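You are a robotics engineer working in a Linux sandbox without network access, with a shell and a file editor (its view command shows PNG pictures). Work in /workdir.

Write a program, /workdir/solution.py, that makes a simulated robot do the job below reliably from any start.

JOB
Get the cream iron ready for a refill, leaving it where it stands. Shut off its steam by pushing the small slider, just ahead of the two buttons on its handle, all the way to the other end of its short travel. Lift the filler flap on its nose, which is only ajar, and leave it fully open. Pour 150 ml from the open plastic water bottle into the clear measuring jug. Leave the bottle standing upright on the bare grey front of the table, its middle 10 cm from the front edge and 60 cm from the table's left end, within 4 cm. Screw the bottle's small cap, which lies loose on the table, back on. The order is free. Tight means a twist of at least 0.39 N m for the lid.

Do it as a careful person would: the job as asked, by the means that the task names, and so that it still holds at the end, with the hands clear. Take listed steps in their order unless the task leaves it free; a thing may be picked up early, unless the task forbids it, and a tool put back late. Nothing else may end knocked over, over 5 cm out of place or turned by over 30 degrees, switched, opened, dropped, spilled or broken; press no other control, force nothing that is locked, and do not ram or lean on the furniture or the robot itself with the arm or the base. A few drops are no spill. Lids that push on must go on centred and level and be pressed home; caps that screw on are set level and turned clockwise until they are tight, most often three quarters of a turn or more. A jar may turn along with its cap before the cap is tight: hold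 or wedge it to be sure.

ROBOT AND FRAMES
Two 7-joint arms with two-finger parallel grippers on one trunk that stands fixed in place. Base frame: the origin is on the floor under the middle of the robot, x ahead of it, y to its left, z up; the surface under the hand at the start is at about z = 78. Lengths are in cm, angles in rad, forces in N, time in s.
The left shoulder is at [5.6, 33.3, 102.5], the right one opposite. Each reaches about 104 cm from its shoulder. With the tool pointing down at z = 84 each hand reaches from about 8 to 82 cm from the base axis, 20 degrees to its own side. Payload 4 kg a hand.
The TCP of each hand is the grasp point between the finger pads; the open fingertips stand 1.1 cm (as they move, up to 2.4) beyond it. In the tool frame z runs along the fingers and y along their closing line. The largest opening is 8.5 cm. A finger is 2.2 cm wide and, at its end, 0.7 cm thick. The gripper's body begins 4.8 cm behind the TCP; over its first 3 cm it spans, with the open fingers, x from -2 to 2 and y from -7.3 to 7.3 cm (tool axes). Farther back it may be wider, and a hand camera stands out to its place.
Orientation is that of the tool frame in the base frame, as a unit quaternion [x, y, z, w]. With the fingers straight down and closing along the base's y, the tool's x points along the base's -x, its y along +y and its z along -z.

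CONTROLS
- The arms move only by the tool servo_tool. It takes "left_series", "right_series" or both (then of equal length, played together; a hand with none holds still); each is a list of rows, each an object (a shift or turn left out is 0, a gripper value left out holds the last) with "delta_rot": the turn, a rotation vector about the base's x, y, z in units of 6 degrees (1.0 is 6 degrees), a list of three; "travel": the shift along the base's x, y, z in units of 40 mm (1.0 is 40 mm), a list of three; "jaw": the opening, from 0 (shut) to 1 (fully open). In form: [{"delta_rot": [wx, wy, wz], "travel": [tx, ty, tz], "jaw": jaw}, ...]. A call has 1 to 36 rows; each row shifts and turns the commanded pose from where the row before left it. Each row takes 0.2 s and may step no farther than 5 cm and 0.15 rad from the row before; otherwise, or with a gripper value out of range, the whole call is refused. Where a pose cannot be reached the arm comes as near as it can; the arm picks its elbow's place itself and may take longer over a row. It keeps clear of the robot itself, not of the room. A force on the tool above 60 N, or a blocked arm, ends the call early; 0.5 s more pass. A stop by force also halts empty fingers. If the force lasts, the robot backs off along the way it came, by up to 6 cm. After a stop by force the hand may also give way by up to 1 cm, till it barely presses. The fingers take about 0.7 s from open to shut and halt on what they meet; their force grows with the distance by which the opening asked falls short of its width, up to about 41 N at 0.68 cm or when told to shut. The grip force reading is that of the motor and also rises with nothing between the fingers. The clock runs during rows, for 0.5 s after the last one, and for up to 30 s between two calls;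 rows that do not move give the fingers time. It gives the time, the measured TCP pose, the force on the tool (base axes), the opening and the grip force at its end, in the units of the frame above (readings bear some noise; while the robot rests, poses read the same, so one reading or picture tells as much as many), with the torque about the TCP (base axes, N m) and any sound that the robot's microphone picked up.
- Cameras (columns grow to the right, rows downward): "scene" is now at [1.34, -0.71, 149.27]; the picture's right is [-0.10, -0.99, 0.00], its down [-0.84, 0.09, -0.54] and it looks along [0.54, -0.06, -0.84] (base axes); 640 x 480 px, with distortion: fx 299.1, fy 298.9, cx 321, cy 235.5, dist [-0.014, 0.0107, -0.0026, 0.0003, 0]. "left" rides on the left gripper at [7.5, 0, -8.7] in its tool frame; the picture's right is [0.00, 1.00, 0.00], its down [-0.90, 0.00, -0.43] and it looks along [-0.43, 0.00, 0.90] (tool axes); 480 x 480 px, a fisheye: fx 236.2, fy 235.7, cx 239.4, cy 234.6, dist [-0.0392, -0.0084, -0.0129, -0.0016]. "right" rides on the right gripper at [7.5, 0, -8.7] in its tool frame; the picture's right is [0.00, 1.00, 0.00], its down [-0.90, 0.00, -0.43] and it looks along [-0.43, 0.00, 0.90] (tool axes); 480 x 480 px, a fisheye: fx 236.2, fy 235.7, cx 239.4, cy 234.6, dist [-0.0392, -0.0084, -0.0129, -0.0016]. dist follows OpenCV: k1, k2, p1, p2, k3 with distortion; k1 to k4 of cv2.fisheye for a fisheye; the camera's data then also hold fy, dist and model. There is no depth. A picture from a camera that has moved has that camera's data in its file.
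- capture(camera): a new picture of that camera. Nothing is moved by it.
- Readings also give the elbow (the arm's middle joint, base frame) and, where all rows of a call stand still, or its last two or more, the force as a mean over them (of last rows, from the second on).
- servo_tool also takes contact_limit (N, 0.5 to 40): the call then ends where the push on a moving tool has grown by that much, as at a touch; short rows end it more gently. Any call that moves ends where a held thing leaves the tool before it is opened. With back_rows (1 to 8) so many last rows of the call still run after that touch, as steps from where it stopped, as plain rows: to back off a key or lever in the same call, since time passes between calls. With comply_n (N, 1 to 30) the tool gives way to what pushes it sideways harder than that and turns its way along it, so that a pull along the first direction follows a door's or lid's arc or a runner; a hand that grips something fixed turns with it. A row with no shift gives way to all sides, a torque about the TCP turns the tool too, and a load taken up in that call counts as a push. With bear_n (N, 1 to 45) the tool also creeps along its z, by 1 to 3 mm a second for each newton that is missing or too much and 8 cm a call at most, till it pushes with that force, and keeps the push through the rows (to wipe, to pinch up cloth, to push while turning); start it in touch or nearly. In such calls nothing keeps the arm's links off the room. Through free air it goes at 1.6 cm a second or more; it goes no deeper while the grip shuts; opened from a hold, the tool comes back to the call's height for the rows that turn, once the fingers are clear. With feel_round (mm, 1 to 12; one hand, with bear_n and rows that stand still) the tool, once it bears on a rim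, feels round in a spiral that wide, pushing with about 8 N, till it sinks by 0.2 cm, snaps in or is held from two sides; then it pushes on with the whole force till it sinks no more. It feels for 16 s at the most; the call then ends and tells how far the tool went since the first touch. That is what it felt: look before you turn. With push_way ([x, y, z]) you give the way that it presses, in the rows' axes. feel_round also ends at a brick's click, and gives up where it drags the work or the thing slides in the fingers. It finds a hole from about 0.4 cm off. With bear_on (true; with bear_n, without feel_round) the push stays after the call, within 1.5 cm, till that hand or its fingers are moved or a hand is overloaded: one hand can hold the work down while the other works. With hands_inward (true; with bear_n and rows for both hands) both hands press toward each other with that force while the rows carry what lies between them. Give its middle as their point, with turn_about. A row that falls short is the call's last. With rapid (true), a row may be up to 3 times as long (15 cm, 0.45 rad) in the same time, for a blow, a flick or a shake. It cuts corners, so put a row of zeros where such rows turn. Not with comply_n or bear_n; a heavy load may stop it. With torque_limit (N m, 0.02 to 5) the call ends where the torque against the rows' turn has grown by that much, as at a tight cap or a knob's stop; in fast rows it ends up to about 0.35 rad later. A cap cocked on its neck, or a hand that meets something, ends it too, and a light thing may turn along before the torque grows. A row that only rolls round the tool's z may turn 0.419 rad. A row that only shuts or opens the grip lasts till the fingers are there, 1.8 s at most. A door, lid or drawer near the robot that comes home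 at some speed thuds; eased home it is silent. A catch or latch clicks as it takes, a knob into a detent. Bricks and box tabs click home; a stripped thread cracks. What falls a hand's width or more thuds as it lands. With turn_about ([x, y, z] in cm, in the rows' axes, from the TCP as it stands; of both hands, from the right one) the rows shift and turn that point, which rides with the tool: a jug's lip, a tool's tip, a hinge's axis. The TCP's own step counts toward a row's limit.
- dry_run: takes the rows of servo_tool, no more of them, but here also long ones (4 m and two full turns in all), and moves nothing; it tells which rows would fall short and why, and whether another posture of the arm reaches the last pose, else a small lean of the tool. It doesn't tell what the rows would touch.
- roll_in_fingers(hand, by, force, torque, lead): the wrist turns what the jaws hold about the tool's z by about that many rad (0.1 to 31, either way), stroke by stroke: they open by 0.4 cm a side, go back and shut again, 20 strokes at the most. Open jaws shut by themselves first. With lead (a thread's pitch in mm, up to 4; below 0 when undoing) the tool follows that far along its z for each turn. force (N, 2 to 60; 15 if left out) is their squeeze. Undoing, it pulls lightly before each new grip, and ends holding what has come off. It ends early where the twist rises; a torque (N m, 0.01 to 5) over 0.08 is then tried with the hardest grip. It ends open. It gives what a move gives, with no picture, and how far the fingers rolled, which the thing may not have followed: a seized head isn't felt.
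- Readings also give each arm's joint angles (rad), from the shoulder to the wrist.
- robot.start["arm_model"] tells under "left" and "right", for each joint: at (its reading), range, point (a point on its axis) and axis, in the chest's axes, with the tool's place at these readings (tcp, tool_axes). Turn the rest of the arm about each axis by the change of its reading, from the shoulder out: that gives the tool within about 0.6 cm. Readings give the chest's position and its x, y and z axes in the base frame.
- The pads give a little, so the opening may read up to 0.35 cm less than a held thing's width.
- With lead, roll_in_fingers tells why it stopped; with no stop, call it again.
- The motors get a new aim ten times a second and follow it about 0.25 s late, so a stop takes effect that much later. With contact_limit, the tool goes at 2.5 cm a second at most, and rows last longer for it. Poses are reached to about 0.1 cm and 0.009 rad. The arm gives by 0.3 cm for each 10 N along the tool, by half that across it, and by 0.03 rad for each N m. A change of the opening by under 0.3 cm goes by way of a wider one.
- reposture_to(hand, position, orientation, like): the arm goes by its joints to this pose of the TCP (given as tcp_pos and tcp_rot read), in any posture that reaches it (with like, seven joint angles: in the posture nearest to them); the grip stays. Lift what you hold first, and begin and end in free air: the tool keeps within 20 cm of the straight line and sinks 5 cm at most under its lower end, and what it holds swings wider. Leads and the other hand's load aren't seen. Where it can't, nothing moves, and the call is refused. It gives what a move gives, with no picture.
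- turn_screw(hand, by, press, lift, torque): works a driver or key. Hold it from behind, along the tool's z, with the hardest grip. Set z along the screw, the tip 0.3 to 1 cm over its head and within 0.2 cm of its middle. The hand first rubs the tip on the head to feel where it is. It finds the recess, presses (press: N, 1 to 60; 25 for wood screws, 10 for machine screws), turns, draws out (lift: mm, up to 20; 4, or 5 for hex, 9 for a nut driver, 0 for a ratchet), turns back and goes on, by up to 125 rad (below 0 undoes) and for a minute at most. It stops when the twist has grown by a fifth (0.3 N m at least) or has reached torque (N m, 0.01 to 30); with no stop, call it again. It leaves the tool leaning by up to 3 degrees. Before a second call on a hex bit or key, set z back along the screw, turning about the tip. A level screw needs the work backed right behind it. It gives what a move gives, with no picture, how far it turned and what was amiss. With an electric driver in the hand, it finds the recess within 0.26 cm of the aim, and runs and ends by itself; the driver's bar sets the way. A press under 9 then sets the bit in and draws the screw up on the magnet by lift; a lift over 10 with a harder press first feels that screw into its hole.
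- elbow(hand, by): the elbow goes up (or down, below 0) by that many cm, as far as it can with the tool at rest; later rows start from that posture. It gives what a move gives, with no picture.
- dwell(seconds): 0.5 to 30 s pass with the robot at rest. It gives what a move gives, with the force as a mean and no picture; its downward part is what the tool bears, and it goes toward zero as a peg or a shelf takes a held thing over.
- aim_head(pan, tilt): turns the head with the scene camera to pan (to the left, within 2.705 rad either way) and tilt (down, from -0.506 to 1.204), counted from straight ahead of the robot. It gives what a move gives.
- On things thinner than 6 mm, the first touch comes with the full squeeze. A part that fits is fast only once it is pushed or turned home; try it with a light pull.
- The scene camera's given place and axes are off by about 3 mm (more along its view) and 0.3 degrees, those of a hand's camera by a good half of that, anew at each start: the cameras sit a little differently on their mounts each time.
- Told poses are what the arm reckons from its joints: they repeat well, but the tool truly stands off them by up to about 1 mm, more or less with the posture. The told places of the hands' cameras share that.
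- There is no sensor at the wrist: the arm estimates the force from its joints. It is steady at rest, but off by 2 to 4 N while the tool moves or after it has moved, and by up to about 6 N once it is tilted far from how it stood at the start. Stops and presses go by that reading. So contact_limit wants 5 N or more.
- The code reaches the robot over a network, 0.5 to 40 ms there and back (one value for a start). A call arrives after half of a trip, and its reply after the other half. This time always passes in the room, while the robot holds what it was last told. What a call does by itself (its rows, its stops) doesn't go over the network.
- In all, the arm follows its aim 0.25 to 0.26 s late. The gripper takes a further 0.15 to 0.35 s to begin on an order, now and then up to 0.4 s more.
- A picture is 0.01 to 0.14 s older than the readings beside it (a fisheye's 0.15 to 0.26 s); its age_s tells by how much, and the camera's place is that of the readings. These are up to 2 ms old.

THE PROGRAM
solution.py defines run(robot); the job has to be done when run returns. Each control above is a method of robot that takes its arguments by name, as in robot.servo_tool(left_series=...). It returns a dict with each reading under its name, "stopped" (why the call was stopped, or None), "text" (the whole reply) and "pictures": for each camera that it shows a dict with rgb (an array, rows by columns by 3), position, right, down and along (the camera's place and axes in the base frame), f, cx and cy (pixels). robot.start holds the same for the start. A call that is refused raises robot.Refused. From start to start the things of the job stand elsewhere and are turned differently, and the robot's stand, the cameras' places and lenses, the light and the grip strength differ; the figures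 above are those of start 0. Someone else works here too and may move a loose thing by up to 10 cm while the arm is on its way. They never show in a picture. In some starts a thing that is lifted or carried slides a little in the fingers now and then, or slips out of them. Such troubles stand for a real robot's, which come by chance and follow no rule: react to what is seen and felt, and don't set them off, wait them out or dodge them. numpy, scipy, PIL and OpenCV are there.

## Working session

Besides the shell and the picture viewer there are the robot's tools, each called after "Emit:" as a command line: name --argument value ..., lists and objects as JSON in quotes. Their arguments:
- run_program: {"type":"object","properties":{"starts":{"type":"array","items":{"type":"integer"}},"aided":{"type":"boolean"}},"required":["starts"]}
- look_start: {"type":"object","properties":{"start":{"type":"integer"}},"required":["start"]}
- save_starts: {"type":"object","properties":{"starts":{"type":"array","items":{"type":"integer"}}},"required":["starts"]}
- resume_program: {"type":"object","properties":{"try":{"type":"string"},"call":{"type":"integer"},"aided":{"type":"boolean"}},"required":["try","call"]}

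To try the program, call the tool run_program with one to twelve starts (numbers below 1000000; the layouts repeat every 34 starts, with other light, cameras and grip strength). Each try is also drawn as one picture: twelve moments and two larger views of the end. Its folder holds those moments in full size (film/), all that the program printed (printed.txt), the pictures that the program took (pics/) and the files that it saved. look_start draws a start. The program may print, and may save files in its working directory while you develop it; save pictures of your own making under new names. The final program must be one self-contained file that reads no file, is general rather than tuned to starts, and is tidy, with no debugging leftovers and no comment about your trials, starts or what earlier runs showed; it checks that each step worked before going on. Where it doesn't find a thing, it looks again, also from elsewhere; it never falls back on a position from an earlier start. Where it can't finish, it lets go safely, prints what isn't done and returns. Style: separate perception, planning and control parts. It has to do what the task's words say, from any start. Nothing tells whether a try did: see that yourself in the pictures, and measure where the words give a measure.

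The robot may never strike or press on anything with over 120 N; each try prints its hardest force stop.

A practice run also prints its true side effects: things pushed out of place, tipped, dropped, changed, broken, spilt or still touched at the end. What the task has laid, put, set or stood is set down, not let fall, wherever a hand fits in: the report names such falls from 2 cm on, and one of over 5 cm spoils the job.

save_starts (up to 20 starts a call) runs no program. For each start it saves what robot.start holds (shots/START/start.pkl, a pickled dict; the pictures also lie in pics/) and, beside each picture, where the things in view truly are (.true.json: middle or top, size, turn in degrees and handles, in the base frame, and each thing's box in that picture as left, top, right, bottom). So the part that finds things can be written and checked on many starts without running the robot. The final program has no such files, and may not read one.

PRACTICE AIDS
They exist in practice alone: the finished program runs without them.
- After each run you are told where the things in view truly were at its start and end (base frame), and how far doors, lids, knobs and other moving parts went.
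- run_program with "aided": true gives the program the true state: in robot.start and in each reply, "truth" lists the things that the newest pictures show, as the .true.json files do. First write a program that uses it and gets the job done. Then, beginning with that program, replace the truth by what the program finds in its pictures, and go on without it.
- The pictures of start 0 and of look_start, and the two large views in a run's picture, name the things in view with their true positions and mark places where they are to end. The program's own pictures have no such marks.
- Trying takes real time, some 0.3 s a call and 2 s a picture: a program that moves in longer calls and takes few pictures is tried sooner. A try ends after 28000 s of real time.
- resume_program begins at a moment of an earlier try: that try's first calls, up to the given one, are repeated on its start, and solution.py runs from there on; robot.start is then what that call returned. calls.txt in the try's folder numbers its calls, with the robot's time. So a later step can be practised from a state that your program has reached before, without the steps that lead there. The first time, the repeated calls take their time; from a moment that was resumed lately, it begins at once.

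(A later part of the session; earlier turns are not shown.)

View /workdir/tmp/a.png

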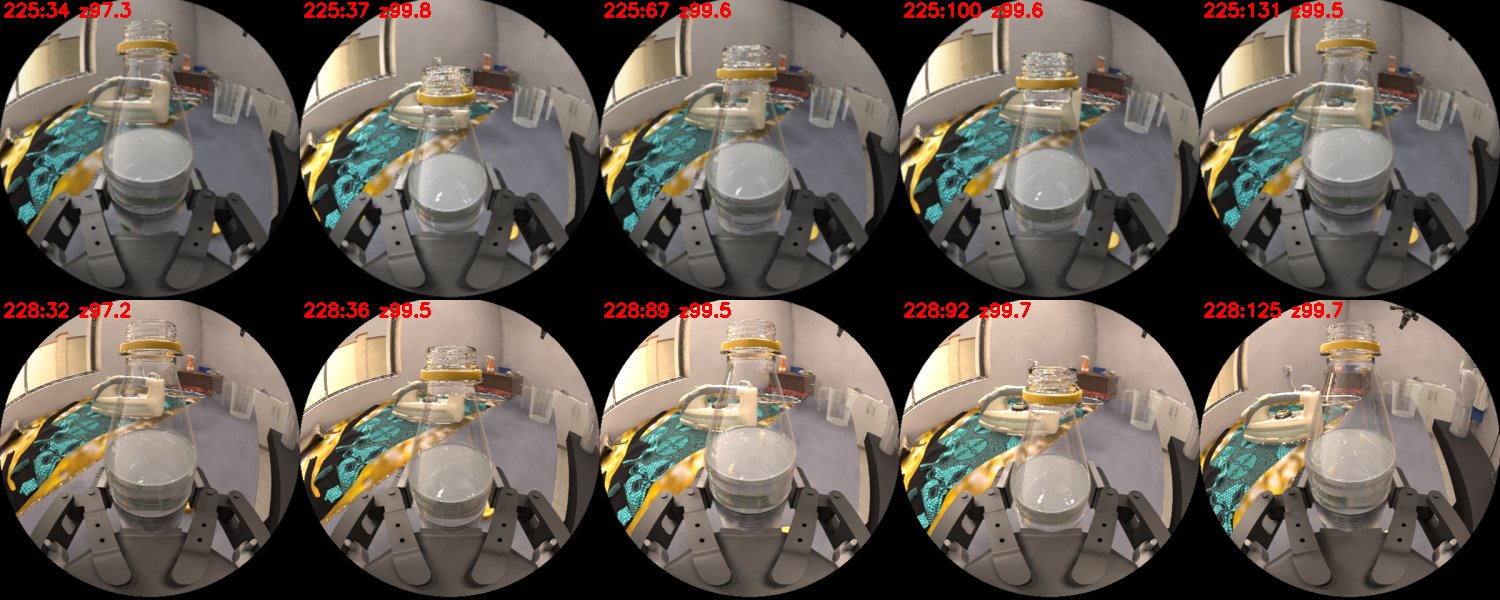

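Emit:
run_program --starts '[235,236,237,238,239,240,241,242,243,244,246]'

```text
start 235: the program ran to its end; ended at 403 s after 257 calls; force stops 0; side effects: none; picture: runs/028_start235/film.png
truly, at the start (base frame, cm): iron's filler flap middle [84.1, 3.9, 88.7], turned to 20.0 degrees (shut 0.0, open 100.0); water bottle middle [45.1, 13.2, 88.6], turned -14.0 degrees; measuring jug middle [45.1, -30.1, 85.2], turned 173.0 degrees; bare front of the table top [42.0, -6.0, 78.0], turned -90.0 degrees; lid middle [39.0, 22.0, 78.6], turned -90.0 degrees; iron's steam burst button middle [76.8, 1.5, 91.7], slid to -0.0 (shut 0.0, open 0.3); iron's heat dial middle [72.7, -1.5, 85.3], turned to 0.0 degrees (shut 0.0, open 270.0); iron's spray button middle [77.6, -0.3, 91.7], slid to -0.0 (shut 0.0, open 0.3); steam iron middle [75.0, -0.5, 85.1], turned 26.0 degrees
truly, at the end (base frame, cm): iron's steam slider middle [80.9, 2.4, 91.2], slid to -0.0 (shut 0.0, open 0.8); iron's filler flap middle [83.6, 3.7, 92.2], turned to 100.0 degrees (shut 0.0, open 100.0); water bottle middle [36.6, 0.1, 88.6], turned -33.0 degrees; measuring jug middle [45.1, -30.1, 85.2], turned 173.0 degrees; bare front of the table top [42.0, -6.0, 78.0], turned -90.0 degrees
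truly, parts that move: iron's filler flap turns from 0 (shut) to 100 (open) degrees: 20 at the start, 19.7 to 100 on the way, 100 at the end; iron's steam burst button slides from 0 (shut) to 3 (open) mm: -0 at the start, -0 to -0 on the way, -0 at the end; iron's heat dial turns from 0 (shut) to 270 (open) degrees: 0 at the start, 0 to 0 on the way, 0 at the end; iron's spray button slides from 0 (shut) to 3 (open) mm: -0 at the start, -0 to -0 on the way, -0 at the end; iron's steam slider slides from 0 (shut) to 8 (open) mm: 8 at the start, -0 to 8 on the way, -0 at the end
Poured about 146 ml.
The job is done.

start 236: the program ran to its end; ended at 434 s after 320 calls; force stops 0; side effects: none; picture: runs/028_start236/film.png
truly, at the start (base frame, cm): iron's steam slider middle [75.1, 2.0, 91.5], slid to 0.8 (shut 0.0, open 0.8); iron's filler flap middle [79.1, 3.9, 88.7], turned to 20.0 degrees (shut 0.0, open 100.0); water bottle middle [34.6, 31.5, 88.6], turned 22.0 degrees; measuring jug middle [41.1, -40.3, 85.2], turned -115.0 degrees; bare front of the table top [37.0, -6.0, 78.0], turned -90.0 degrees
truly, at the end (base frame, cm): iron's steam slider middle [75.8, 2.3, 91.2], slid to -0.0 (shut 0.0, open 0.8); iron's filler flap middle [78.6, 3.6, 92.2], turned to 100.0 degrees (shut 0.0, open 100.0); water bottle middle [31.6, 0.1, 88.6], turned -28.0 degrees; measuring jug middle [41.1, -40.3, 85.2], turned -115.0 degrees; bare front of the table top [37.0, -6.0, 78.0], turned -90.0 degrees
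truly, parts that move: iron's steam slider slides from 0 (shut) to 8 (open) mm: 8 at the start, -0 to 8 on the way, -0 at the end; iron's filler flap turns from 0 (shut) to 100 (open) degrees: 20 at the start, 19.7 to 100 on the way, 100 at the end; iron's heat dial turns from 0 (shut) to 270 (open) degrees: 0 at the start, 0 to 0 on the way, 0 at the end; iron's steam burst button slides from 0 (shut) to 3 (open) mm: -0 at the start, -0 to -0 on the way, -0 at the end; iron's spray button slides from 0 (shut) to 3 (open) mm: -0 at the start, -0 to -0 on the way, -0 at the end
Poured about 148 ml.
The job is done.

start 237: the program ran to its end; ended at 416 s after 274 calls; force stops 0; side effects: none; picture: runs/028_start237/film.png
truly, at the start (base frame, cm): iron's filler flap middle [79.1, 3.9, 88.7], turned to 20.0 degrees (shut 0.0, open 100.0); water bottle middle [38.6, 29.7, 88.6], turned -63.0 degrees; measuring jug middle [35.6, -17.4, 85.2], turned 122.0 degrees; bare front of the table top [37.0, -6.0, 78.0], turned -90.0 degrees; lid middle [34.0, 22.0, 78.6], turned -90.0 degrees
truly, at the end (base frame, cm): iron's steam slider middle [75.9, 2.4, 91.2], slid to -0.0 (shut 0.0, open 0.8); iron's filler flap middle [78.7, 3.7, 92.2], turned to 100.0 degrees (shut 0.0, open 100.0); water bottle middle [31.8, 0.5, 88.6], turned -122.0 degrees; measuring jug middle [35.6, -17.4, 85.2], turned 122.0 degrees; bare front of the table top [37.0, -6.0, 78.0], turned -90.0 degrees
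truly, parts that move: iron's filler flap turns from 0 (shut) to 100 (open) degrees: 20 at the start, 19.7 to 100 on the way, 100 at the end; iron's steam slider slides from 0 (shut) to 8 (open) mm: 8 at the start, -0 to 8 on the way, -0 at the end; iron's steam burst button slides from 0 (shut) to 3 (open) mm: -0 at the start, -0 to -0 on the way, -0 at the end; iron's spray button slides from 0 (shut) to 3 (open) mm: -0 at the start, -0 to -0 on the way, -0 at the end; iron's heat dial turns from 0 (shut) to 270 (open) degrees: 0 at the start, 0 to 0 on the way, 0 at the end
Poured about 146 ml.
The job is done.

start 238: the program ran to its end; ended at 368 s after 265 calls; force stops 0; side effects: none; picture: runs/028_start238/film.png
truly, at the start (base frame, cm): iron's filler flap middle [79.1, 3.9, 88.7], turned to 20.0 degrees (shut 0.0, open 100.0); water bottle middle [48.9, 26.8, 88.6], turned -151.0 degrees; measuring jug middle [35.6, -22.8, 85.2], turned -120.0 degrees; bare front of the table top [37.0, -6.0, 78.0], turned -90.0 degrees; lid middle [34.0, 22.0, 78.6], turned -90.0 degrees; iron's steam burst button middle [71.8, 1.5, 91.7], slid to -0.0 (shut 0.0, open 0.3); iron's heat dial middle [67.7, -1.5, 85.3], turned to 0.0 degrees (shut 0.0, open 270.0); iron's spray button middle [72.6, -0.3, 91.7], slid to -0.0 (shut 0.0, open 0.3); steam iron middle [70.0, -0.5, 85.1], turned 26.0 degrees
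truly, at the end (base frame, cm): iron's steam slider middle [75.8, 2.3, 91.2], slid to -0.0 (shut 0.0, open 0.8); iron's filler flap middle [78.6, 3.6, 92.2], turned to 100.0 degrees (shut 0.0, open 100.0); water bottle middle [31.5, 0.0, 88.6], turned 163.0 degrees; measuring jug middle [35.6, -22.8, 85.2], turned -120.0 degrees; bare front of the table top [37.0, -6.0, 78.0], turned -90.0 degrees
truly, parts that move: iron's filler flap turns from 0 (shut) to 100 (open) degrees: 20 at the start, 19.7 to 100 on the way, 100 at the end; iron's steam burst button slides from 0 (shut) to 3 (open) mm: -0 at the start, -0 to -0 on the way, -0 at the end; iron's heat dial turns from 0 (shut) to 270 (open) degrees: 0 at the start, 0 to 0 on the way, 0 at the end; iron's spray button slides from 0 (shut) to 3 (open) mm: -0 at the start, -0 to -0 on the way, -0 at the end; iron's steam slider slides from 0 (shut) to 8 (open) mm: 8 at the start, -0 to 8 on the way, -0 at the end
Poured about 153 ml.
The job is done.

start 239: the program ran to its end; ended at 396 s after 267 calls; force stops 0; side effects: none; picture: runs/028_start239/film.png
truly, at the start (base frame, cm): iron's filler flap middle [79.1, 8.9, 88.7], turned to 20.0 degrees (shut 0.0, open 100.0); water bottle middle [27.4, -2.0, 88.6], turned -129.0 degrees; measuring jug middle [34.2, -30.1, 85.2], turned -145.0 degrees; bare front of the table top [37.0, -1.0, 78.0], turned -90.0 degrees; lid middle [34.0, 27.0, 78.6], turned -90.0 degrees
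truly, at the end (base frame, cm): iron's steam slider middle [76.0, 7.4, 91.2], slid to -0.0 (shut 0.0, open 0.8); iron's filler flap middle [78.7, 8.7, 92.2], turned to 100.0 degrees (shut 0.0, open 100.0); water bottle middle [31.8, 5.5, 88.6], turned -113.0 degrees; measuring jug middle [34.2, -30.1, 85.2], turned -145.0 degrees; bare front of the table top [37.0, -1.0, 78.0], turned -90.0 degrees; lid middle [31.8, 5.5, 99.0], turned 2.0 degrees
truly, parts that move: iron's filler flap turns from 0 (shut) to 100 (open) degrees: 20 at the start, 19.6 to 100 on the way, 100 at the end; iron's steam slider slides from 0 (shut) to 8 (open) mm: 8 at the start, -0 to 8 on the way, -0 at the end; iron's steam burst button slides from 0 (shut) to 3 (open) mm: -0 at the start, -0 to -0 on the way, -0 at the end; iron's spray button slides from 0 (shut) to 3 (open) mm: -0 at the start, -0 to -0 on the way, -0 at the end; iron's heat dial turns from 0 (shut) to 270 (open) degrees: 0 at the start, 0 to 0 on the way, 0 at the end
Poured about 149 ml.
The job is done.

start 240: the program ran to its end; ended at 363 s after 243 calls; force stops 0; side effects: none; picture: runs/028_start240/film.png
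truly, at the start (base frame, cm): iron's filler flap middle [79.1, 3.9, 88.7], turned to 20.0 degrees (shut 0.0, open 100.0); water bottle middle [32.0, 13.7, 88.6], turned 38.0 degrees; measuring jug middle [38.2, -12.3, 85.2], turned 176.0 degrees; bare front of the table top [37.0, -6.0, 78.0], turned -90.0 degrees; lid middle [34.0, 22.0, 78.6], turned -90.0 degrees; iron's steam burst button middle [71.8, 1.5, 91.7], slid to -0.0 (shut 0.0, open 0.3); iron's spray button middle [72.6, -0.3, 91.7], slid to -0.0 (shut 0.0, open 0.3)
truly, at the end (base frame, cm): iron's steam slider middle [75.9, 2.4, 91.2], slid to -0.0 (shut 0.0, open 0.8); iron's filler flap middle [78.7, 3.7, 92.2], turned to 100.0 degrees (shut 0.0, open 100.0); water bottle middle [31.6, 0.5, 88.6], turned 42.0 degrees; measuring jug middle [38.2, -12.3, 85.2], turned 176.0 degrees; bare front of the table top [37.0, -6.0, 78.0], turned -90.0 degrees
truly, parts that move: iron's filler flap turns from 0 (shut) to 100 (open) degrees: 20 at the start, 19.7 to 100 on the way, 100 at the end; iron's steam burst button slides from 0 (shut) to 3 (open) mm: -0 at the start, -0 to -0 on the way, -0 at the end; iron's spray button slides from 0 (shut) to 3 (open) mm: -0 at the start, -0 to -0 on the way, -0 at the end; iron's steam slider slides from 0 (shut) to 8 (open) mm: 8 at the start, -0 to 8 on the way, -0 at the end; iron's heat dial turns from 0 (shut) to 270 (open) degrees: 0 at the start, 0 to 0 on the way, 0 at the end
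Poured about 155 ml.
The job is done.

start 241: the program ran to its end; ended at 363 s after 247 calls; force stops 0; side effects: none; picture: runs/028_start241/film.png
truly, at the start (base frame, cm): iron's filler flap middle [79.1, 3.9, 88.7], turned to 20.0 degrees (shut 0.0, open 100.0); water bottle middle [45.0, -2.8, 88.6], turned -125.0 degrees; measuring jug middle [42.3, -21.4, 85.2], turned 92.0 degrees; bare front of the table top [37.0, -6.0, 78.0], turned -90.0 degrees; iron's spray button middle [72.6, -0.3, 91.7], slid to -0.0 (shut 0.0, open 0.3); iron's heat dial middle [67.7, -1.5, 85.3], turned to 0.0 degrees (shut 0.0, open 270.0); iron's steam burst button middle [71.8, 1.5, 91.7], slid to -0.0 (shut 0.0, open 0.3); lid middle [34.0, 22.0, 78.6], turned -90.0 degrees; steam iron middle [70.0, -0.5, 85.1], turned 26.0 degrees
truly, at the end (base frame, cm): iron's steam slider middle [75.9, 2.4, 91.2], slid to -0.0 (shut 0.0, open 0.8); iron's filler flap middle [78.6, 3.7, 92.2], turned to 100.0 degrees (shut 0.0, open 100.0); water bottle middle [31.3, 0.4, 88.6], turned -129.0 degrees; measuring jug middle [42.3, -21.4, 85.2], turned 92.0 degrees; bare front of the table top [37.0, -6.0, 78.0], turned -90.0 degrees
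truly, parts that move: iron's filler flap turns from 0 (shut) to 100 (open) degrees: 20 at the start, 19.7 to 100 on the way, 100 at the end; iron's spray button slides from 0 (shut) to 3 (open) mm: -0 at the start, -0 to -0 on the way, -0 at the end; iron's heat dial turns from 0 (shut) to 270 (open) degrees: 0 at the start, 0 to 0 on the way, 0 at the end; iron's steam burst button slides from 0 (shut) to 3 (open) mm: -0 at the start, -0 to -0 on the way, -0 at the end; iron's steam slider slides from 0 (shut) to 8 (open) mm: 8 at the start, -0 to 8 on the way, -0 at the end
Poured about 147 ml.
The job is done.

start 242: the program ran to its end; ended at 348 s after 237 calls; force stops 0; side effects: none; picture: runs/028_start242/film.png
truly, at the start (base frame, cm): iron's filler flap middle [84.1, 3.9, 88.7], turned to 20.0 degrees (shut 0.0, open 100.0); water bottle middle [50.4, 2.0, 88.6], turned 81.0 degrees; measuring jug middle [37.3, -18.5, 85.2], turned 147.0 degrees; bare front of the table top [42.0, -6.0, 78.0], turned -90.0 degrees; lid middle [39.0, 22.0, 78.6], turned -90.0 degrees
truly, at the end (base frame, cm): iron's steam slider middle [80.9, 2.4, 91.2], slid to -0.0 (shut 0.0, open 0.8); iron's filler flap middle [83.7, 3.7, 92.2], turned to 100.0 degrees (shut 0.0, open 100.0); water bottle middle [36.3, 0.0, 88.6], turned 55.0 degrees; measuring jug middle [37.3, -18.5, 85.2], turned 147.0 degrees; bare front of the table top [42.0, -6.0, 78.0], turned -90.0 degrees
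truly, parts that move: iron's filler flap turns from 0 (shut) to 100 (open) degrees: 20 at the start, 19.7 to 100 on the way, 100 at the end; iron's steam slider slides from 0 (shut) to 8 (open) mm: 8 at the start, -0 to 8 on the way, -0 at the end; iron's steam burst button slides from 0 (shut) to 3 (open) mm: -0 at the start, -0 to -0 on the way, -0 at the end; iron's spray button slides from 0 (shut) to 3 (open) mm: -0 at the start, -0 to -0 on the way, -0 at the end; iron's heat dial turns from 0 (shut) to 270 (open) degrees: 0 at the start, 0 to 0 on the way, 0 at the end
Poured about 148 ml.
The job is done.

start 243: the program ran to its end; ended at 402 s after 296 calls; force stops 0; side effects: none; picture: runs/028_start243/film.png
truly, at the start (base frame, cm): iron's filler flap middle [84.1, 3.9, 88.7], turned to 20.0 degrees (shut 0.0, open 100.0); water bottle middle [41.6, 14.0, 88.6], turned 23.0 degrees; measuring jug middle [36.5, -38.5, 85.2], turned -102.0 degrees; bare front of the table top [42.0, -6.0, 78.0], turned -90.0 degrees; iron's heat dial middle [72.7, -1.5, 85.3], turned to 0.0 degrees (shut 0.0, open 270.0); iron's steam burst button middle [76.8, 1.5, 91.7], slid to -0.0 (shut 0.0, open 0.3); iron's spray button middle [77.6, -0.3, 91.7], slid to -0.0 (shut 0.0, open 0.3); lid middle [39.0, 22.0, 78.6], turned -90.0 degrees; steam iron middle [75.0, -0.5, 85.1], turned 26.0 degrees
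truly, at the end (base frame, cm): iron's steam slider middle [80.8, 2.4, 91.2], slid to -0.0 (shut 0.0, open 0.8); iron's filler flap middle [83.6, 3.7, 92.1], turned to 100.0 degrees (shut 0.0, open 100.0); water bottle middle [36.4, 0.2, 88.6], turned 25.0 degrees; measuring jug middle [36.5, -38.5, 85.2], turned -102.0 degrees; bare front of the table top [42.0, -6.0, 78.0], turned -90.0 degrees
truly, parts that move: iron's filler flap turns from 0 (shut) to 100 (open) degrees: 20 at the start, 19.7 to 100 on the way, 100 at the end; iron's heat dial turns from 0 (shut) to 270 (open) degrees: 0 at the start, 0 to 0 on the way, 0 at the end; iron's steam burst button slides from 0 (shut) to 3 (open) mm: -0 at the start, -0 to -0 on the way, -0 at the end; iron's spray button slides from 0 (shut) to 3 (open) mm: -0 at the start, -0 to -0 on the way, -0 at the end; iron's steam slider slides from 0 (shut) to 8 (open) mm: 8 at the start, -0 to 8 on the way, -0 at the end
Poured about 147 ml.
The job is done.

start 244: the program ran to its end; ended at 349 s after 234 calls; force stops 0; side effects: none; picture: runs/028_start244/film.png
truly, at the start (base frame, cm): iron's filler flap middle [84.1, 3.9, 88.7], turned to 20.0 degrees (shut 0.0, open 100.0); water bottle middle [41.3, 11.6, 88.6], turned -62.0 degrees; measuring jug middle [40.7, -19.3, 85.2], turned -28.0 degrees; bare front of the table top [42.0, -6.0, 78.0], turned -90.0 degrees; lid middle [39.0, 22.0, 78.6], turned -90.0 degrees
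truly, at the end (base frame, cm): iron's steam slider middle [80.8, 2.3, 91.2], slid to -0.0 (shut 0.0, open 0.8); iron's filler flap middle [83.6, 3.6, 92.2], turned to 100.0 degrees (shut 0.0, open 100.0); water bottle middle [36.2, -1.3, 88.6], turned -70.0 degrees; measuring jug middle [40.7, -19.3, 85.2], turned -28.0 degrees; bare front of the table top [42.0, -6.0, 78.0], turned -90.0 degrees
truly, parts that move: iron's filler flap turns from 0 (shut) to 100 (open) degrees: 20 at the start, 19.7 to 100 on the way, 100 at the end; iron's steam slider slides from 0 (shut) to 8 (open) mm: 8 at the start, -0 to 8 on the way, -0 at the end; iron's steam burst button slides from 0 (shut) to 3 (open) mm: -0 at the start, -0 to -0 on the way, -0 at the end; iron's spray button slides from 0 (shut) to 3 (open) mm: -0 at the start, -0 to -0 on the way, -0 at the end; iron's heat dial turns from 0 (shut) to 270 (open) degrees: 0 at the start, 0 to 0 on the way, 0 at the end
Poured about 147 ml.
The job is done.

start 246: the program ran to its end; ended at 371 s after 264 calls; force stops 0; side effects: none; picture: runs/028_start246/film.png
truly, at the start (base frame, cm): iron's steam slider middle [75.1, 2.0, 91.5], slid to 0.8 (shut 0.0, open 0.8); iron's filler flap middle [79.1, 3.9, 88.7], turned to 20.0 degrees (shut 0.0, open 100.0); water bottle middle [45.0, 15.1, 88.6], turned 80.0 degrees; measuring jug middle [41.2, -25.6, 85.2], turned -58.0 degrees; bare front of the table top [37.0, -6.0, 78.0], turned -90.0 degrees; lid middle [34.0, 22.0, 78.6], turned -90.0 degrees
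truly, at the end (base frame, cm): iron's steam slider middle [75.9, 2.4, 91.2], slid to -0.0 (shut 0.0, open 0.8); iron's filler flap middle [78.6, 3.7, 92.2], turned to 100.0 degrees (shut 0.0, open 100.0); water bottle middle [31.7, 0.4, 88.6], turned 77.0 degrees; measuring jug middle [41.2, -25.6, 85.2], turned -58.0 degrees; bare front of the table top [37.0, -6.0, 78.0], turned -90.0 degrees
truly, parts that move: iron's steam slider slides from 0 (shut) to 8 (open) mm: 8 at the start, -0 to 8 on the way, -0 at the end; iron's filler flap turns from 0 (shut) to 100 (open) degrees: 20 at the start, 19.7 to 100 on the way, 100 at the end; iron's steam burst button slides from 0 (shut) to 3 (open) mm: -0 at the start, -0 to -0 on the way, -0 at the end; iron's spray button slides from 0 (shut) to 3 (open) mm: -0 at the start, -0 to -0 on the way, -0 at the end; iron's heat dial turns from 0 (shut) to 270 (open) degrees: 0 at the start, 0 to 0 on the way, 0 at the end
Poured about 149 ml.
The job is done.
```

```bash
cd /workdir && OMP_NUM_THREADS=1 python3 tmp/endview.py 028; ls -la tmp/endview.png
```

```text
-rw-r--r-- 1 agent agent 682067 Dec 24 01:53 tmp/endview.png
```

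View /workdir/tmp/endview.png

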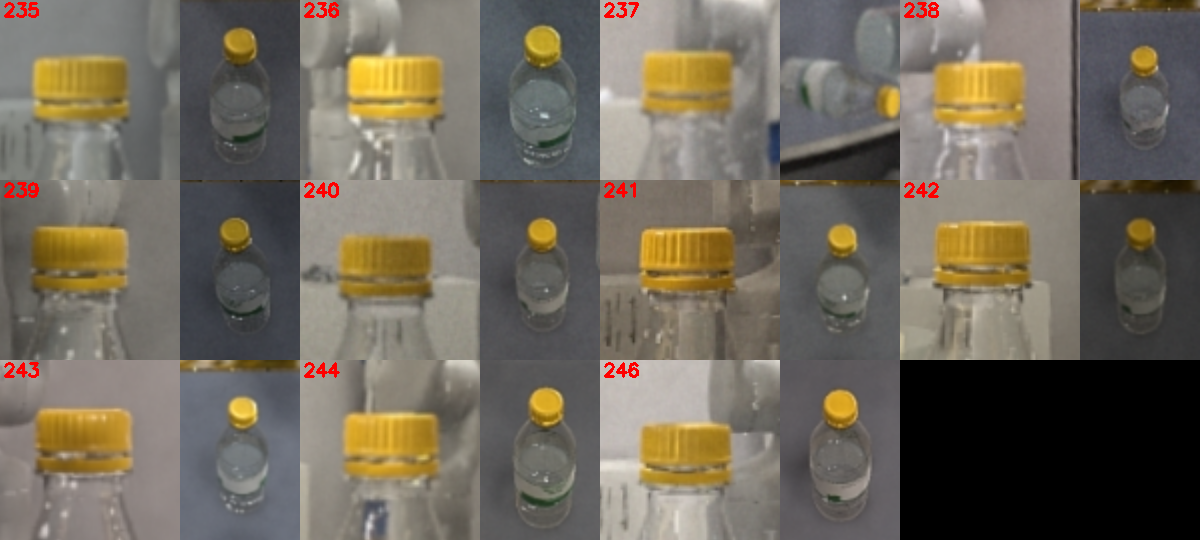

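```bash
cd /workdir && ls runs/028_start237/pics | grep png | sort -n | tail -8; ls runs/028_start237/film
```

```text
260_right.png
270_right.png
279_left.png
294_left.png
300_scene.png
301_left.png
302_right.png
305_scene.png
00_0s.png
01_17s.png
02_69s.png
03_85s.png
04_102s.png
05_123s.png
06_155s.png
07_186s.png
08_232s.png
09_283s.png
10_374s.png
11_416s.png
```

View /workdir/runs/028_start237/film.png

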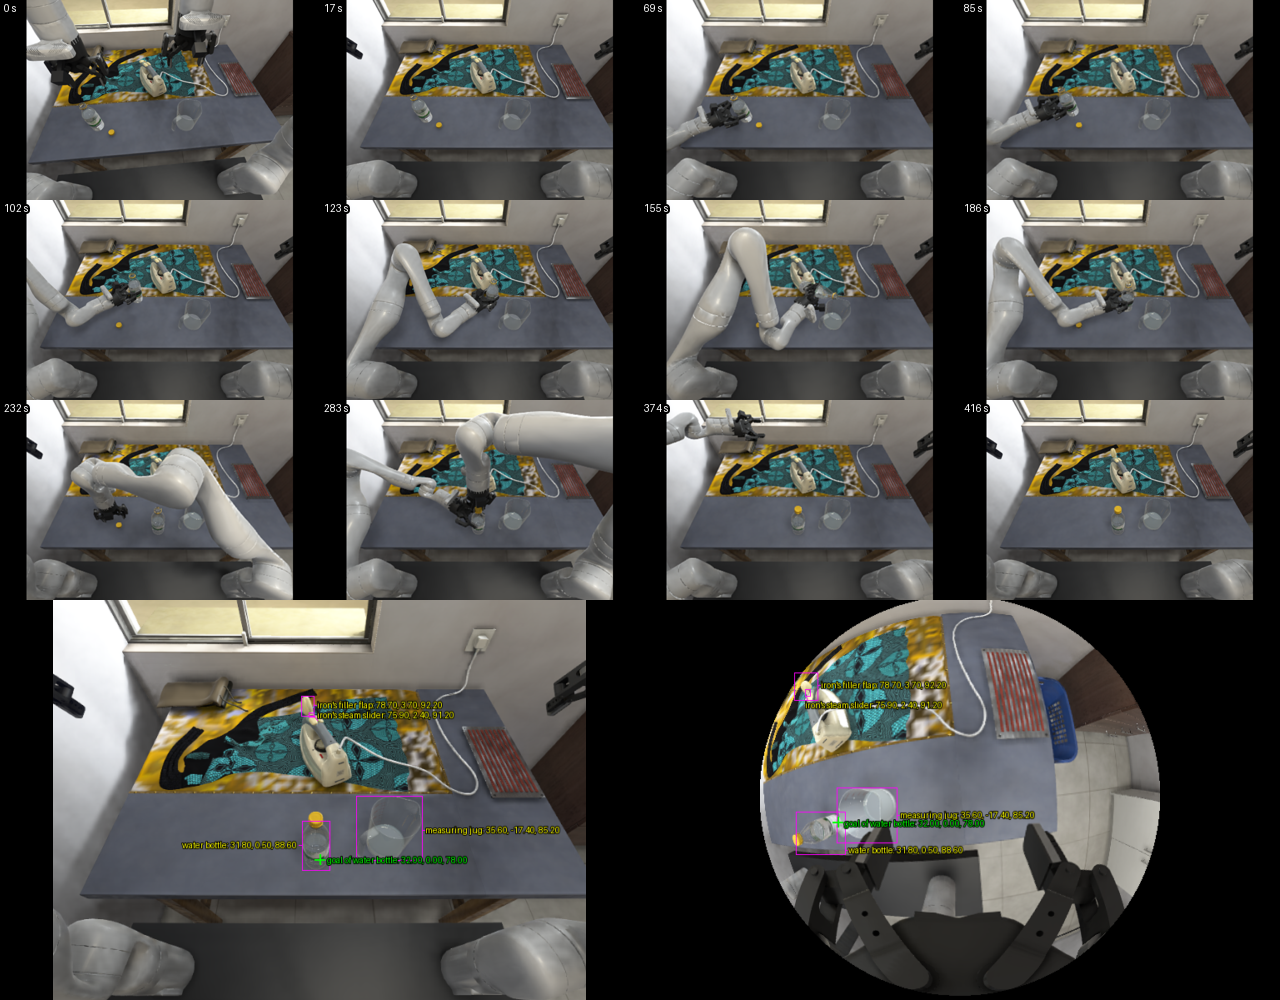

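Emit:
run_program --starts '[247,248,249,250,251,252,253,254,255,256,257]'

```text
start 247: the program ran to its end; ended at 363 s after 247 calls; force stops 0; side effects: none; picture: runs/029_start247/film.png
truly, at the start (base frame, cm): iron's steam slider middle [75.1, -3.0, 91.5], slid to 0.8 (shut 0.0, open 0.8); iron's filler flap middle [79.1, -1.1, 88.7], turned to 20.0 degrees (shut 0.0, open 100.0); water bottle middle [46.1, 6.9, 88.6], turned 117.0 degrees; measuring jug middle [41.9, -28.9, 85.2], turned -5.0 degrees; bare front of the table top [37.0, -11.0, 78.0], turned -90.0 degrees; lid middle [34.0, 17.0, 78.6], turned -90.0 degrees; iron's steam burst button middle [71.8, -3.5, 91.7], slid to -0.0 (shut 0.0, open 0.3); iron's spray button middle [72.6, -5.3, 91.7], slid to -0.0 (shut 0.0, open 0.3); iron's heat dial middle [67.7, -6.5, 85.3], turned to 0.0 degrees (shut 0.0, open 270.0); dress's near shoulder ruffle middle [66.1, 27.9, 78.7], its own corners [[58.4, 31.0, 78.4], [62.8, 26.4, 78.2], [71.8, 23.2, 78.2], [67.9, 30.5, 78.4]], 100% lying open; dress's turned-over shoulder flap middle [59.0, 35.7, 78.5], its own corners [[56.6, 37.9, 78.5], [57.6, 33.0, 78.4], [61.3, 33.2, 78.2], [59.8, 38.9, 78.2]], 100% lying open; steam iron middle [70.0, -5.5, 85.1], turned 26.0 degrees
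truly, at the end (base frame, cm): iron's steam slider middle [75.8, -2.7, 91.2], slid to -0.0 (shut 0.0, open 0.8); iron's filler flap middle [78.6, -1.3, 92.1], turned to 100.0 degrees (shut 0.0, open 100.0); water bottle middle [32.0, -4.8, 88.6], turned 99.0 degrees; measuring jug middle [41.9, -28.9, 85.2], turned -5.0 degrees; bare front of the table top [37.0, -11.0, 78.0], turned -90.0 degrees; lid middle [32.0, -4.8, 99.0], turned 2.0 degrees
truly, parts that move: iron's steam slider slides from 0 (shut) to 8 (open) mm: 8 at the start, -0 to 8 on the way, -0 at the end; iron's filler flap turns from 0 (shut) to 100 (open) degrees: 20 at the start, 19.8 to 100 on the way, 100 at the end; iron's steam burst button slides from 0 (shut) to 3 (open) mm: -0 at the start, -0 to -0 on the way, -0 at the end; iron's spray button slides from 0 (shut) to 3 (open) mm: -0 at the start, -0 to -0 on the way, -0 at the end; iron's heat dial turns from 0 (shut) to 270 (open) degrees: 0 at the start, 0 to 0 on the way, 0 at the end
Poured about 150 ml.
The job is done.

start 248: the program ran to its end; ended at 383 s after 280 calls; force stops 0; side effects: none; picture: runs/029_start248/film.png
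truly, at the start (base frame, cm): iron's filler flap middle [79.1, 8.9, 88.7], turned to 20.0 degrees (shut 0.0, open 100.0); water bottle middle [47.1, 25.5, 88.6], turned -4.0 degrees; measuring jug middle [42.6, -25.5, 85.2], turned -126.0 degrees; bare front of the table top [37.0, -1.0, 78.0], turned -90.0 degrees; lid middle [34.0, 27.0, 78.6], turned -90.0 degrees; iron's heat dial middle [67.7, 3.5, 85.3], turned to 0.0 degrees (shut 0.0, open 270.0); iron's steam burst button middle [71.8, 6.5, 91.7], slid to -0.0 (shut 0.0, open 0.3); iron's spray button middle [72.6, 4.7, 91.7], slid to -0.0 (shut 0.0, open 0.3); steam iron middle [70.0, 4.5, 85.1], turned 26.0 degrees
truly, at the end (base frame, cm): iron's steam slider middle [76.0, 7.4, 91.2], slid to -0.0 (shut 0.0, open 0.8); iron's filler flap middle [78.7, 8.7, 92.2], turned to 100.0 degrees (shut 0.0, open 100.0); water bottle middle [31.4, 5.3, 88.6], turned -5.0 degrees; measuring jug middle [42.6, -25.5, 85.2], turned -126.0 degrees; bare front of the table top [37.0, -1.0, 78.0], turned -90.0 degrees; lid middle [31.4, 5.3, 99.0], turned 0.0 degrees
truly, parts that move: iron's filler flap turns from 0 (shut) to 100 (open) degrees: 20 at the start, 19.7 to 100 on the way, 100 at the end; iron's heat dial turns from 0 (shut) to 270 (open) degrees: 0 at the start, 0 to 0 on the way, 0 at the end; iron's steam burst button slides from 0 (shut) to 3 (open) mm: -0 at the start, -0 to -0 on the way, -0 at the end; iron's spray button slides from 0 (shut) to 3 (open) mm: -0 at the start, -0 to -0 on the way, -0 at the end; iron's steam slider slides from 0 (shut) to 8 (open) mm: 8 at the start, -0 to 8 on the way, -0 at the end
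Poured about 152 ml.
The job is done.

start 249: the program ran to its end; ended at 425 s after 316 calls; force stops 0; side effects: none; picture: runs/029_start249/film.png
truly, at the start (base frame, cm): iron's filler flap middle [79.1, 3.9, 88.7], turned to 20.0 degrees (shut 0.0, open 100.0); water bottle middle [46.7, 28.2, 88.6], turned -13.0 degrees; measuring jug middle [31.5, -40.1, 85.2], turned -21.0 degrees; bare front of the table top [37.0, -6.0, 78.0], turned -90.0 degrees; lid middle [34.0, 22.0, 78.6], turned -90.0 degrees; iron's steam burst button middle [71.8, 1.5, 91.7], slid to -0.0 (shut 0.0, open 0.3); iron's heat dial middle [67.7, -1.5, 85.3], turned to 0.0 degrees (shut 0.0, open 270.0); iron's spray button middle [72.6, -0.3, 91.7], slid to -0.0 (shut 0.0, open 0.3); steam iron middle [70.0, -0.5, 85.1], turned 26.0 degrees
truly, at the end (base frame, cm): iron's steam slider middle [75.9, 2.4, 91.2], slid to -0.0 (shut 0.0, open 0.8); iron's filler flap middle [78.7, 3.7, 92.2], turned to 100.0 degrees (shut 0.0, open 100.0); water bottle middle [32.0, 0.1, 88.6], turned -167.0 degrees; measuring jug middle [31.5, -40.1, 85.2], turned -21.0 degrees; bare front of the table top [37.0, -6.0, 78.0], turned -90.0 degrees
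truly, parts that move: iron's filler flap turns from 0 (shut) to 100 (open) degrees: 20 at the start, 19.7 to 100 on the way, 100 at the end; iron's steam burst button slides from 0 (shut) to 3 (open) mm: -0 at the start, -0 to -0 on the way, -0 at the end; iron's heat dial turns from 0 (shut) to 270 (open) degrees: 0 at the start, 0 to 0 on the way, 0 at the end; iron's spray button slides from 0 (shut) to 3 (open) mm: -0 at the start, -0 to -0 on the way, -0 at the end; iron's steam slider slides from 0 (shut) to 8 (open) mm: 8 at the start, -0 to 8 on the way, -0 at the end
Poured about 147 ml.
The job is done.

start 250: the program ran to its end; ended at 412 s after 309 calls; force stops 0; side effects: none; picture: runs/029_start250/film.png
truly, at the start (base frame, cm): iron's filler flap middle [79.1, 3.9, 88.7], turned to 20.0 degrees (shut 0.0, open 100.0); water bottle middle [37.0, 31.0, 88.6], turned -173.0 degrees; measuring jug middle [36.9, -34.1, 85.2], turned -46.0 degrees; bare front of the table top [37.0, -6.0, 78.0], turned -90.0 degrees; lid middle [34.0, 22.0, 78.6], turned -90.0 degrees; dress's turned-over shoulder flap middle [59.0, 40.7, 78.5], its own corners [[56.6, 42.9, 78.5], [57.6, 38.0, 78.4], [61.3, 38.2, 78.2], [59.8, 43.9, 78.2]], 100% lying open; dress's near shoulder ruffle middle [66.1, 32.9, 78.7], its own corners [[58.4, 36.0, 78.4], [62.8, 31.4, 78.2], [71.8, 28.2, 78.2], [67.9, 35.5, 78.4]], 100% lying open
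truly, at the end (base frame, cm): iron's steam slider middle [75.9, 2.3, 91.2], slid to -0.0 (shut 0.0, open 0.8); iron's filler flap middle [78.6, 3.6, 92.2], turned to 100.0 degrees (shut 0.0, open 100.0); water bottle middle [32.0, -0.4, 88.6], turned -126.0 degrees; measuring jug middle [36.9, -34.1, 85.2], turned -46.0 degrees; bare front of the table top [37.0, -6.0, 78.0], turned -90.0 degrees
truly, parts that move: iron's filler flap turns from 0 (shut) to 100 (open) degrees: 20 at the start, 19.8 to 100 on the way, 100 at the end; iron's steam slider slides from 0 (shut) to 8 (open) mm: 8 at the start, -0 to 8 on the way, -0 at the end; iron's spray button slides from 0 (shut) to 3 (open) mm: -0 at the start, -0 to -0 on the way, -0 at the end; iron's steam burst button slides from 0 (shut) to 3 (open) mm: -0 at the start, -0 to -0 on the way, -0 at the end; iron's heat dial turns from 0 (shut) to 270 (open) degrees: 0 at the start, 0 to 0 on the way, 0 at the end
Poured about 147 ml.
The job is done.

start 251: the program ran to its end; ended at 399 s after 274 calls; force stops 0; side effects: none; picture: runs/029_start251/film.png
truly, at the start (base frame, cm): iron's steam slider middle [75.1, 2.0, 91.5], slid to 0.8 (shut 0.0, open 0.8); iron's filler flap middle [79.1, 3.9, 88.7], turned to 20.0 degrees (shut 0.0, open 100.0); water bottle middle [47.0, 2.7, 88.6], turned 163.0 degrees; measuring jug middle [33.2, -40.0, 85.2], turned -165.0 degrees; bare front of the table top [37.0, -6.0, 78.0], turned -90.0 degrees; lid middle [34.0, 22.0, 78.6], turned -90.0 degrees
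truly, at the end (base frame, cm): iron's steam slider middle [75.9, 2.4, 91.2], slid to -0.0 (shut 0.0, open 0.8); iron's filler flap middle [78.6, 3.7, 92.2], turned to 100.0 degrees (shut 0.0, open 100.0); water bottle middle [31.7, 0.3, 88.6], turned 145.0 degrees; measuring jug middle [33.2, -40.0, 85.2], turned -165.0 degrees; bare front of the table top [37.0, -6.0, 78.0], turned -90.0 degrees
truly, parts that move: iron's steam slider slides from 0 (shut) to 8 (open) mm: 8 at the start, -0 to 8 on the way, -0 at the end; iron's filler flap turns from 0 (shut) to 100 (open) degrees: 20 at the start, 19.7 to 100 on the way, 100 at the end; iron's steam burst button slides from 0 (shut) to 3 (open) mm: -0 at the start, -0 to -0 on the way, -0 at the end; iron's spray button slides from 0 (shut) to 3 (open) mm: -0 at the start, -0 to -0 on the way, -0 at the end; iron's heat dial turns from 0 (shut) to 270 (open) degrees: 0 at the start, 0 to 0 on the way, 0 at the end
Poured about 153 ml.
The job is done.

start 252: the program ran to its end; ended at 426 s after 285 calls; force stops 0; side effects: none; picture: runs/029_start252/film.png
truly, at the start (base frame, cm): iron's filler flap middle [79.1, 8.9, 88.7], turned to 20.0 degrees (shut 0.0, open 100.0); water bottle middle [42.8, 3.6, 88.6], turned 89.0 degrees; measuring jug middle [36.6, -26.6, 85.2], turned 9.0 degrees; bare front of the table top [37.0, -1.0, 78.0], turned -90.0 degrees; lid middle [34.0, 27.0, 78.6], turned -90.0 degrees; iron's spray button middle [72.6, 4.7, 91.7], slid to -0.0 (shut 0.0, open 0.3); iron's heat dial middle [67.7, 3.5, 85.3], turned to 0.0 degrees (shut 0.0, open 270.0); iron's steam burst button middle [71.8, 6.5, 91.7], slid to -0.0 (shut 0.0, open 0.3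); steam iron middle [70.0, 4.5, 85.1], turned 26.0 degrees
truly, at the end (base frame, cm): iron's steam slider middle [75.9, 7.4, 91.2], slid to -0.0 (shut 0.0, open 0.8); iron's filler flap middle [78.6, 8.7, 92.1], turned to 100.0 degrees (shut 0.0, open 100.0); water bottle middle [31.6, 4.6, 88.6], turned 88.0 degrees; measuring jug middle [36.6, -26.6, 85.2], turned 9.0 degrees; bare front of the table top [37.0, -1.0, 78.0], turned -90.0 degrees; lid middle [31.6, 4.6, 99.0], turned 2.0 degrees
truly, parts that move: iron's filler flap turns from 0 (shut) to 100 (open) degrees: 20 at the start, 19.7 to 100 on the way, 100 at the end; iron's spray button slides from 0 (shut) to 3 (open) mm: -0 at the start, -0 to -0 on the way, -0 at the end; iron's heat dial turns from 0 (shut) to 270 (open) degrees: 0 at the start, 0 to 0 on the way, 0 at the end; iron's steam burst button slides from 0 (shut) to 3 (open) mm: -0 at the start, -0 to -0 on the way, -0 at the end; iron's steam slider slides from 0 (shut) to 8 (open) mm: 8 at the start, -0 to 8 on the way, -0 at the end
Poured about 148 ml.
The job is done.

start 253: the program ran to its end; ended at 370 s after 252 calls; force stops 0; side effects: none; picture: runs/029_start253/film.png
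truly, at the start (base frame, cm): iron's filler flap middle [79.1, 3.9, 88.7], turned to 20.0 degrees (shut 0.0, open 100.0); water bottle middle [44.2, 0.9, 88.6], turned -177.0 degrees; measuring jug middle [36.4, -29.7, 85.2], turned -16.0 degrees; bare front of the table top [37.0, -6.0, 78.0], turned -90.0 degrees; lid middle [34.0, 22.0, 78.6], turned -90.0 degrees
truly, at the end (base frame, cm): iron's steam slider middle [76.0, 2.4, 91.2], slid to -0.0 (shut 0.0, open 0.8); iron's filler flap middle [78.7, 3.7, 92.2], turned to 100.0 degrees (shut 0.0, open 100.0); water bottle middle [31.7, -0.6, 88.6], turned -177.0 degrees; measuring jug middle [36.4, -29.7, 85.2], turned -16.0 degrees; bare front of the table top [37.0, -6.0, 78.0], turned -90.0 degrees
truly, parts that move: iron's filler flap turns from 0 (shut) to 100 (open) degrees: 20 at the start, 19.7 to 100 on the way, 100 at the end; iron's steam slider slides from 0 (shut) to 8 (open) mm: 8 at the start, -0 to 8 on the way, -0 at the end; iron's steam burst button slides from 0 (shut) to 3 (open) mm: -0 at the start, -0 to -0 on the way, -0 at the end; iron's spray button slides from 0 (shut) to 3 (open) mm: -0 at the start, -0 to -0 on the way, -0 at the end; iron's heat dial turns from 0 (shut) to 270 (open) degrees: 0 at the start, 0 to 0 on the way, 0 at the end
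Poured about 150 ml.
The job is done.

start 254: the program ran to its end; ended at 388 s after 287 calls; force stops 0; side effects: none; picture: runs/029_start254/film.png
truly, at the start (base frame, cm): iron's filler flap middle [84.1, 3.9, 88.7], turned to 20.0 degrees (shut 0.0, open 100.0); water bottle middle [50.3, 17.5, 88.6], turned -125.0 degrees; measuring jug middle [35.1, -30.3, 85.2], turned -60.0 degrees; bare front of the table top [42.0, -6.0, 78.0], turned -90.0 degrees; lid middle [39.0, 22.0, 78.6], turned -90.0 degrees
truly, at the end (base frame, cm): iron's steam slider middle [80.9, 2.4, 91.2], slid to -0.0 (shut 0.0, open 0.8); iron's filler flap middle [83.6, 3.7, 92.2], turned to 100.0 degrees (shut 0.0, open 100.0); water bottle middle [36.7, 0.7, 88.6], turned -125.0 degrees; measuring jug middle [35.1, -30.3, 85.2], turned -60.0 degrees; bare front of the table top [42.0, -6.0, 78.0], turned -90.0 degrees
truly, parts that move: iron's filler flap turns from 0 (shut) to 100 (open) degrees: 20 at the start, 19.7 to 100 on the way, 100 at the end; iron's steam slider slides from 0 (shut) to 8 (open) mm: 8 at the start, -0 to 8 on the way, -0 at the end; iron's steam burst button slides from 0 (shut) to 3 (open) mm: -0 at the start, -0 to -0 on the way, -0 at the end; iron's spray button slides from 0 (shut) to 3 (open) mm: -0 at the start, -0 to -0 on the way, -0 at the end; iron's heat dial turns from 0 (shut) to 270 (open) degrees: 0 at the start, 0 to 0 on the way, 0 at the end
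Poured about 154 ml.
The job is done.

start 255: the program ran to its end; ended at 458 s after 284 calls; force stops 0; side effects: none; picture: runs/029_start255/film.png
truly, at the start (base frame, cm): iron's filler flap middle [79.1, 8.9, 88.7], turned to 20.0 degrees (shut 0.0, open 100.0); water bottle middle [41.4, 22.0, 88.6], turned 94.0 degrees; measuring jug middle [40.7, -20.8, 85.2], turned 150.0 degrees; bare front of the table top [37.0, -1.0, 78.0], turned -90.0 degrees; lid middle [34.0, 27.0, 78.6], turned -90.0 degrees; iron's heat dial middle [67.7, 3.5, 85.3], turned to 0.0 degrees (shut 0.0, open 270.0); iron's steam burst button middle [71.8, 6.5, 91.7], slid to -0.0 (shut 0.0, open 0.3); iron's spray button middle [72.6, 4.7, 91.7], slid to -0.0 (shut 0.0, open 0.3)
truly, at the end (base frame, cm): iron's steam slider middle [76.0, 7.4, 91.2], slid to -0.0 (shut 0.0, open 0.8); iron's filler flap middle [78.7, 8.7, 92.2], turned to 100.0 degrees (shut 0.0, open 100.0); water bottle middle [31.7, 5.5, 88.6], turned 61.0 degrees; measuring jug middle [40.7, -20.8, 85.2], turned 150.0 degrees; bare front of the table top [37.0, -1.0, 78.0], turned -90.0 degrees; lid middle [31.7, 5.5, 99.0], turned 2.0 degrees
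truly, parts that move: iron's filler flap turns from 0 (shut) to 100 (open) degrees: 20 at the start, 19.8 to 100 on the way, 100 at the end; iron's heat dial turns from 0 (shut) to 270 (open) degrees: 0 at the start, 0 to 0 on the way, 0 at the end; iron's steam burst button slides from 0 (shut) to 3 (open) mm: -0 at the start, -0 to -0 on the way, -0 at the end; iron's spray button slides from 0 (shut) to 3 (open) mm: -0 at the start, -0 to -0 on the way, -0 at the end; iron's steam slider slides from 0 (shut) to 8 (open) mm: 8 at the start, -0 to 8 on the way, -0 at the end
Poured about 148 ml.
The job is done.

start 256: the program ran to its end; ended at 442 s after 293 calls; force stops 0; side effects: none; picture: runs/029_start256/film.png
truly, at the start (base frame, cm): iron's filler flap middle [84.1, 3.9, 88.7], turned to 20.0 degrees (shut 0.0, open 100.0); water bottle middle [44.4, -22.2, 88.6], turned -76.0 degrees; measuring jug middle [43.4, -53.2, 85.2], turned 50.0 degrees; bare front of the table top [42.0, -6.0, 78.0], turned -90.0 degrees; lid middle [39.0, 22.0, 78.6], turned -90.0 degrees
truly, at the end (base frame, cm): iron's steam slider middle [80.9, 2.2, 91.2], slid to -0.0 (shut 0.0, open 0.8); iron's filler flap middle [83.6, 3.5, 92.2], turned to 100.0 degrees (shut 0.0, open 100.0); water bottle middle [37.7, -0.1, 88.6], turned -18.0 degrees; measuring jug middle [43.4, -53.2, 85.2], turned 50.0 degrees; bare front of the table top [42.0, -6.0, 78.0], turned -90.0 degrees
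truly, parts that move: iron's filler flap turns from 0 (shut) to 100 (open) degrees: 20 at the start, 19.8 to 100 on the way, 100 at the end; iron's steam slider slides from 0 (shut) to 8 (open) mm: 8 at the start, -0 to 8 on the way, -0 at the end; iron's heat dial turns from 0 (shut) to 270 (open) degrees: 0 at the start, 0 to 0 on the way, 0 at the end; iron's spray button slides from 0 (shut) to 3 (open) mm: -0 at the start, -0 to -0 on the way, -0 at the end; iron's steam burst button slides from 0 (shut) to 3 (open) mm: -0 at the start, -0 to -0 on the way, -0 at the end
Poured about 148 ml.
The job is done.

start 257: the program ran to its end; ended at 358 s after 250 calls; force stops 0; side effects: none; picture: runs/029_start257/film.png
truly, at the start (base frame, cm): iron's steam slider middle [80.1, 2.0, 91.5], slid to 0.8 (shut 0.0, open 0.8); iron's filler flap middle [84.1, 3.9, 88.7], turned to 20.0 degrees (shut 0.0, open 100.0); water bottle middle [52.4, 11.8, 88.6], turned -86.0 degrees; measuring jug middle [50.1, -11.3, 85.2], turned 96.0 degrees; bare front of the table top [42.0, -6.0, 78.0], turned -90.0 degrees; lid middle [39.0, 22.0, 78.6], turned -90.0 degrees
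truly, at the end (base frame, cm): iron's steam slider middle [80.9, 2.3, 91.2], slid to -0.0 (shut 0.0, open 0.8); iron's filler flap middle [83.7, 3.6, 92.2], turned to 100.0 degrees (shut 0.0, open 100.0); water bottle middle [36.5, 1.3, 88.6], turned -81.0 degrees; measuring jug middle [50.1, -11.3, 85.2], turned 96.0 degrees; bare front of the table top [42.0, -6.0, 78.0], turned -90.0 degrees
truly, parts that move: iron's steam slider slides from 0 (shut) to 8 (open) mm: 8 at the start, -0 to 8 on the way, -0 at the end; iron's filler flap turns from 0 (shut) to 100 (open) degrees: 20 at the start, 19.7 to 100 on the way, 100 at the end; iron's steam burst button slides from 0 (shut) to 3 (open) mm: -0 at the start, -0 to -0 on the way, -0 at the end; iron's spray button slides from 0 (shut) to 3 (open) mm: -0 at the start, -0 to -0 on the way, -0 at the end; iron's heat dial turns from 0 (shut) to 270 (open) degrees: 0 at the start, 0 to 0 on the way, 0 at the end
Poured about 153 ml.
The job is done.
```

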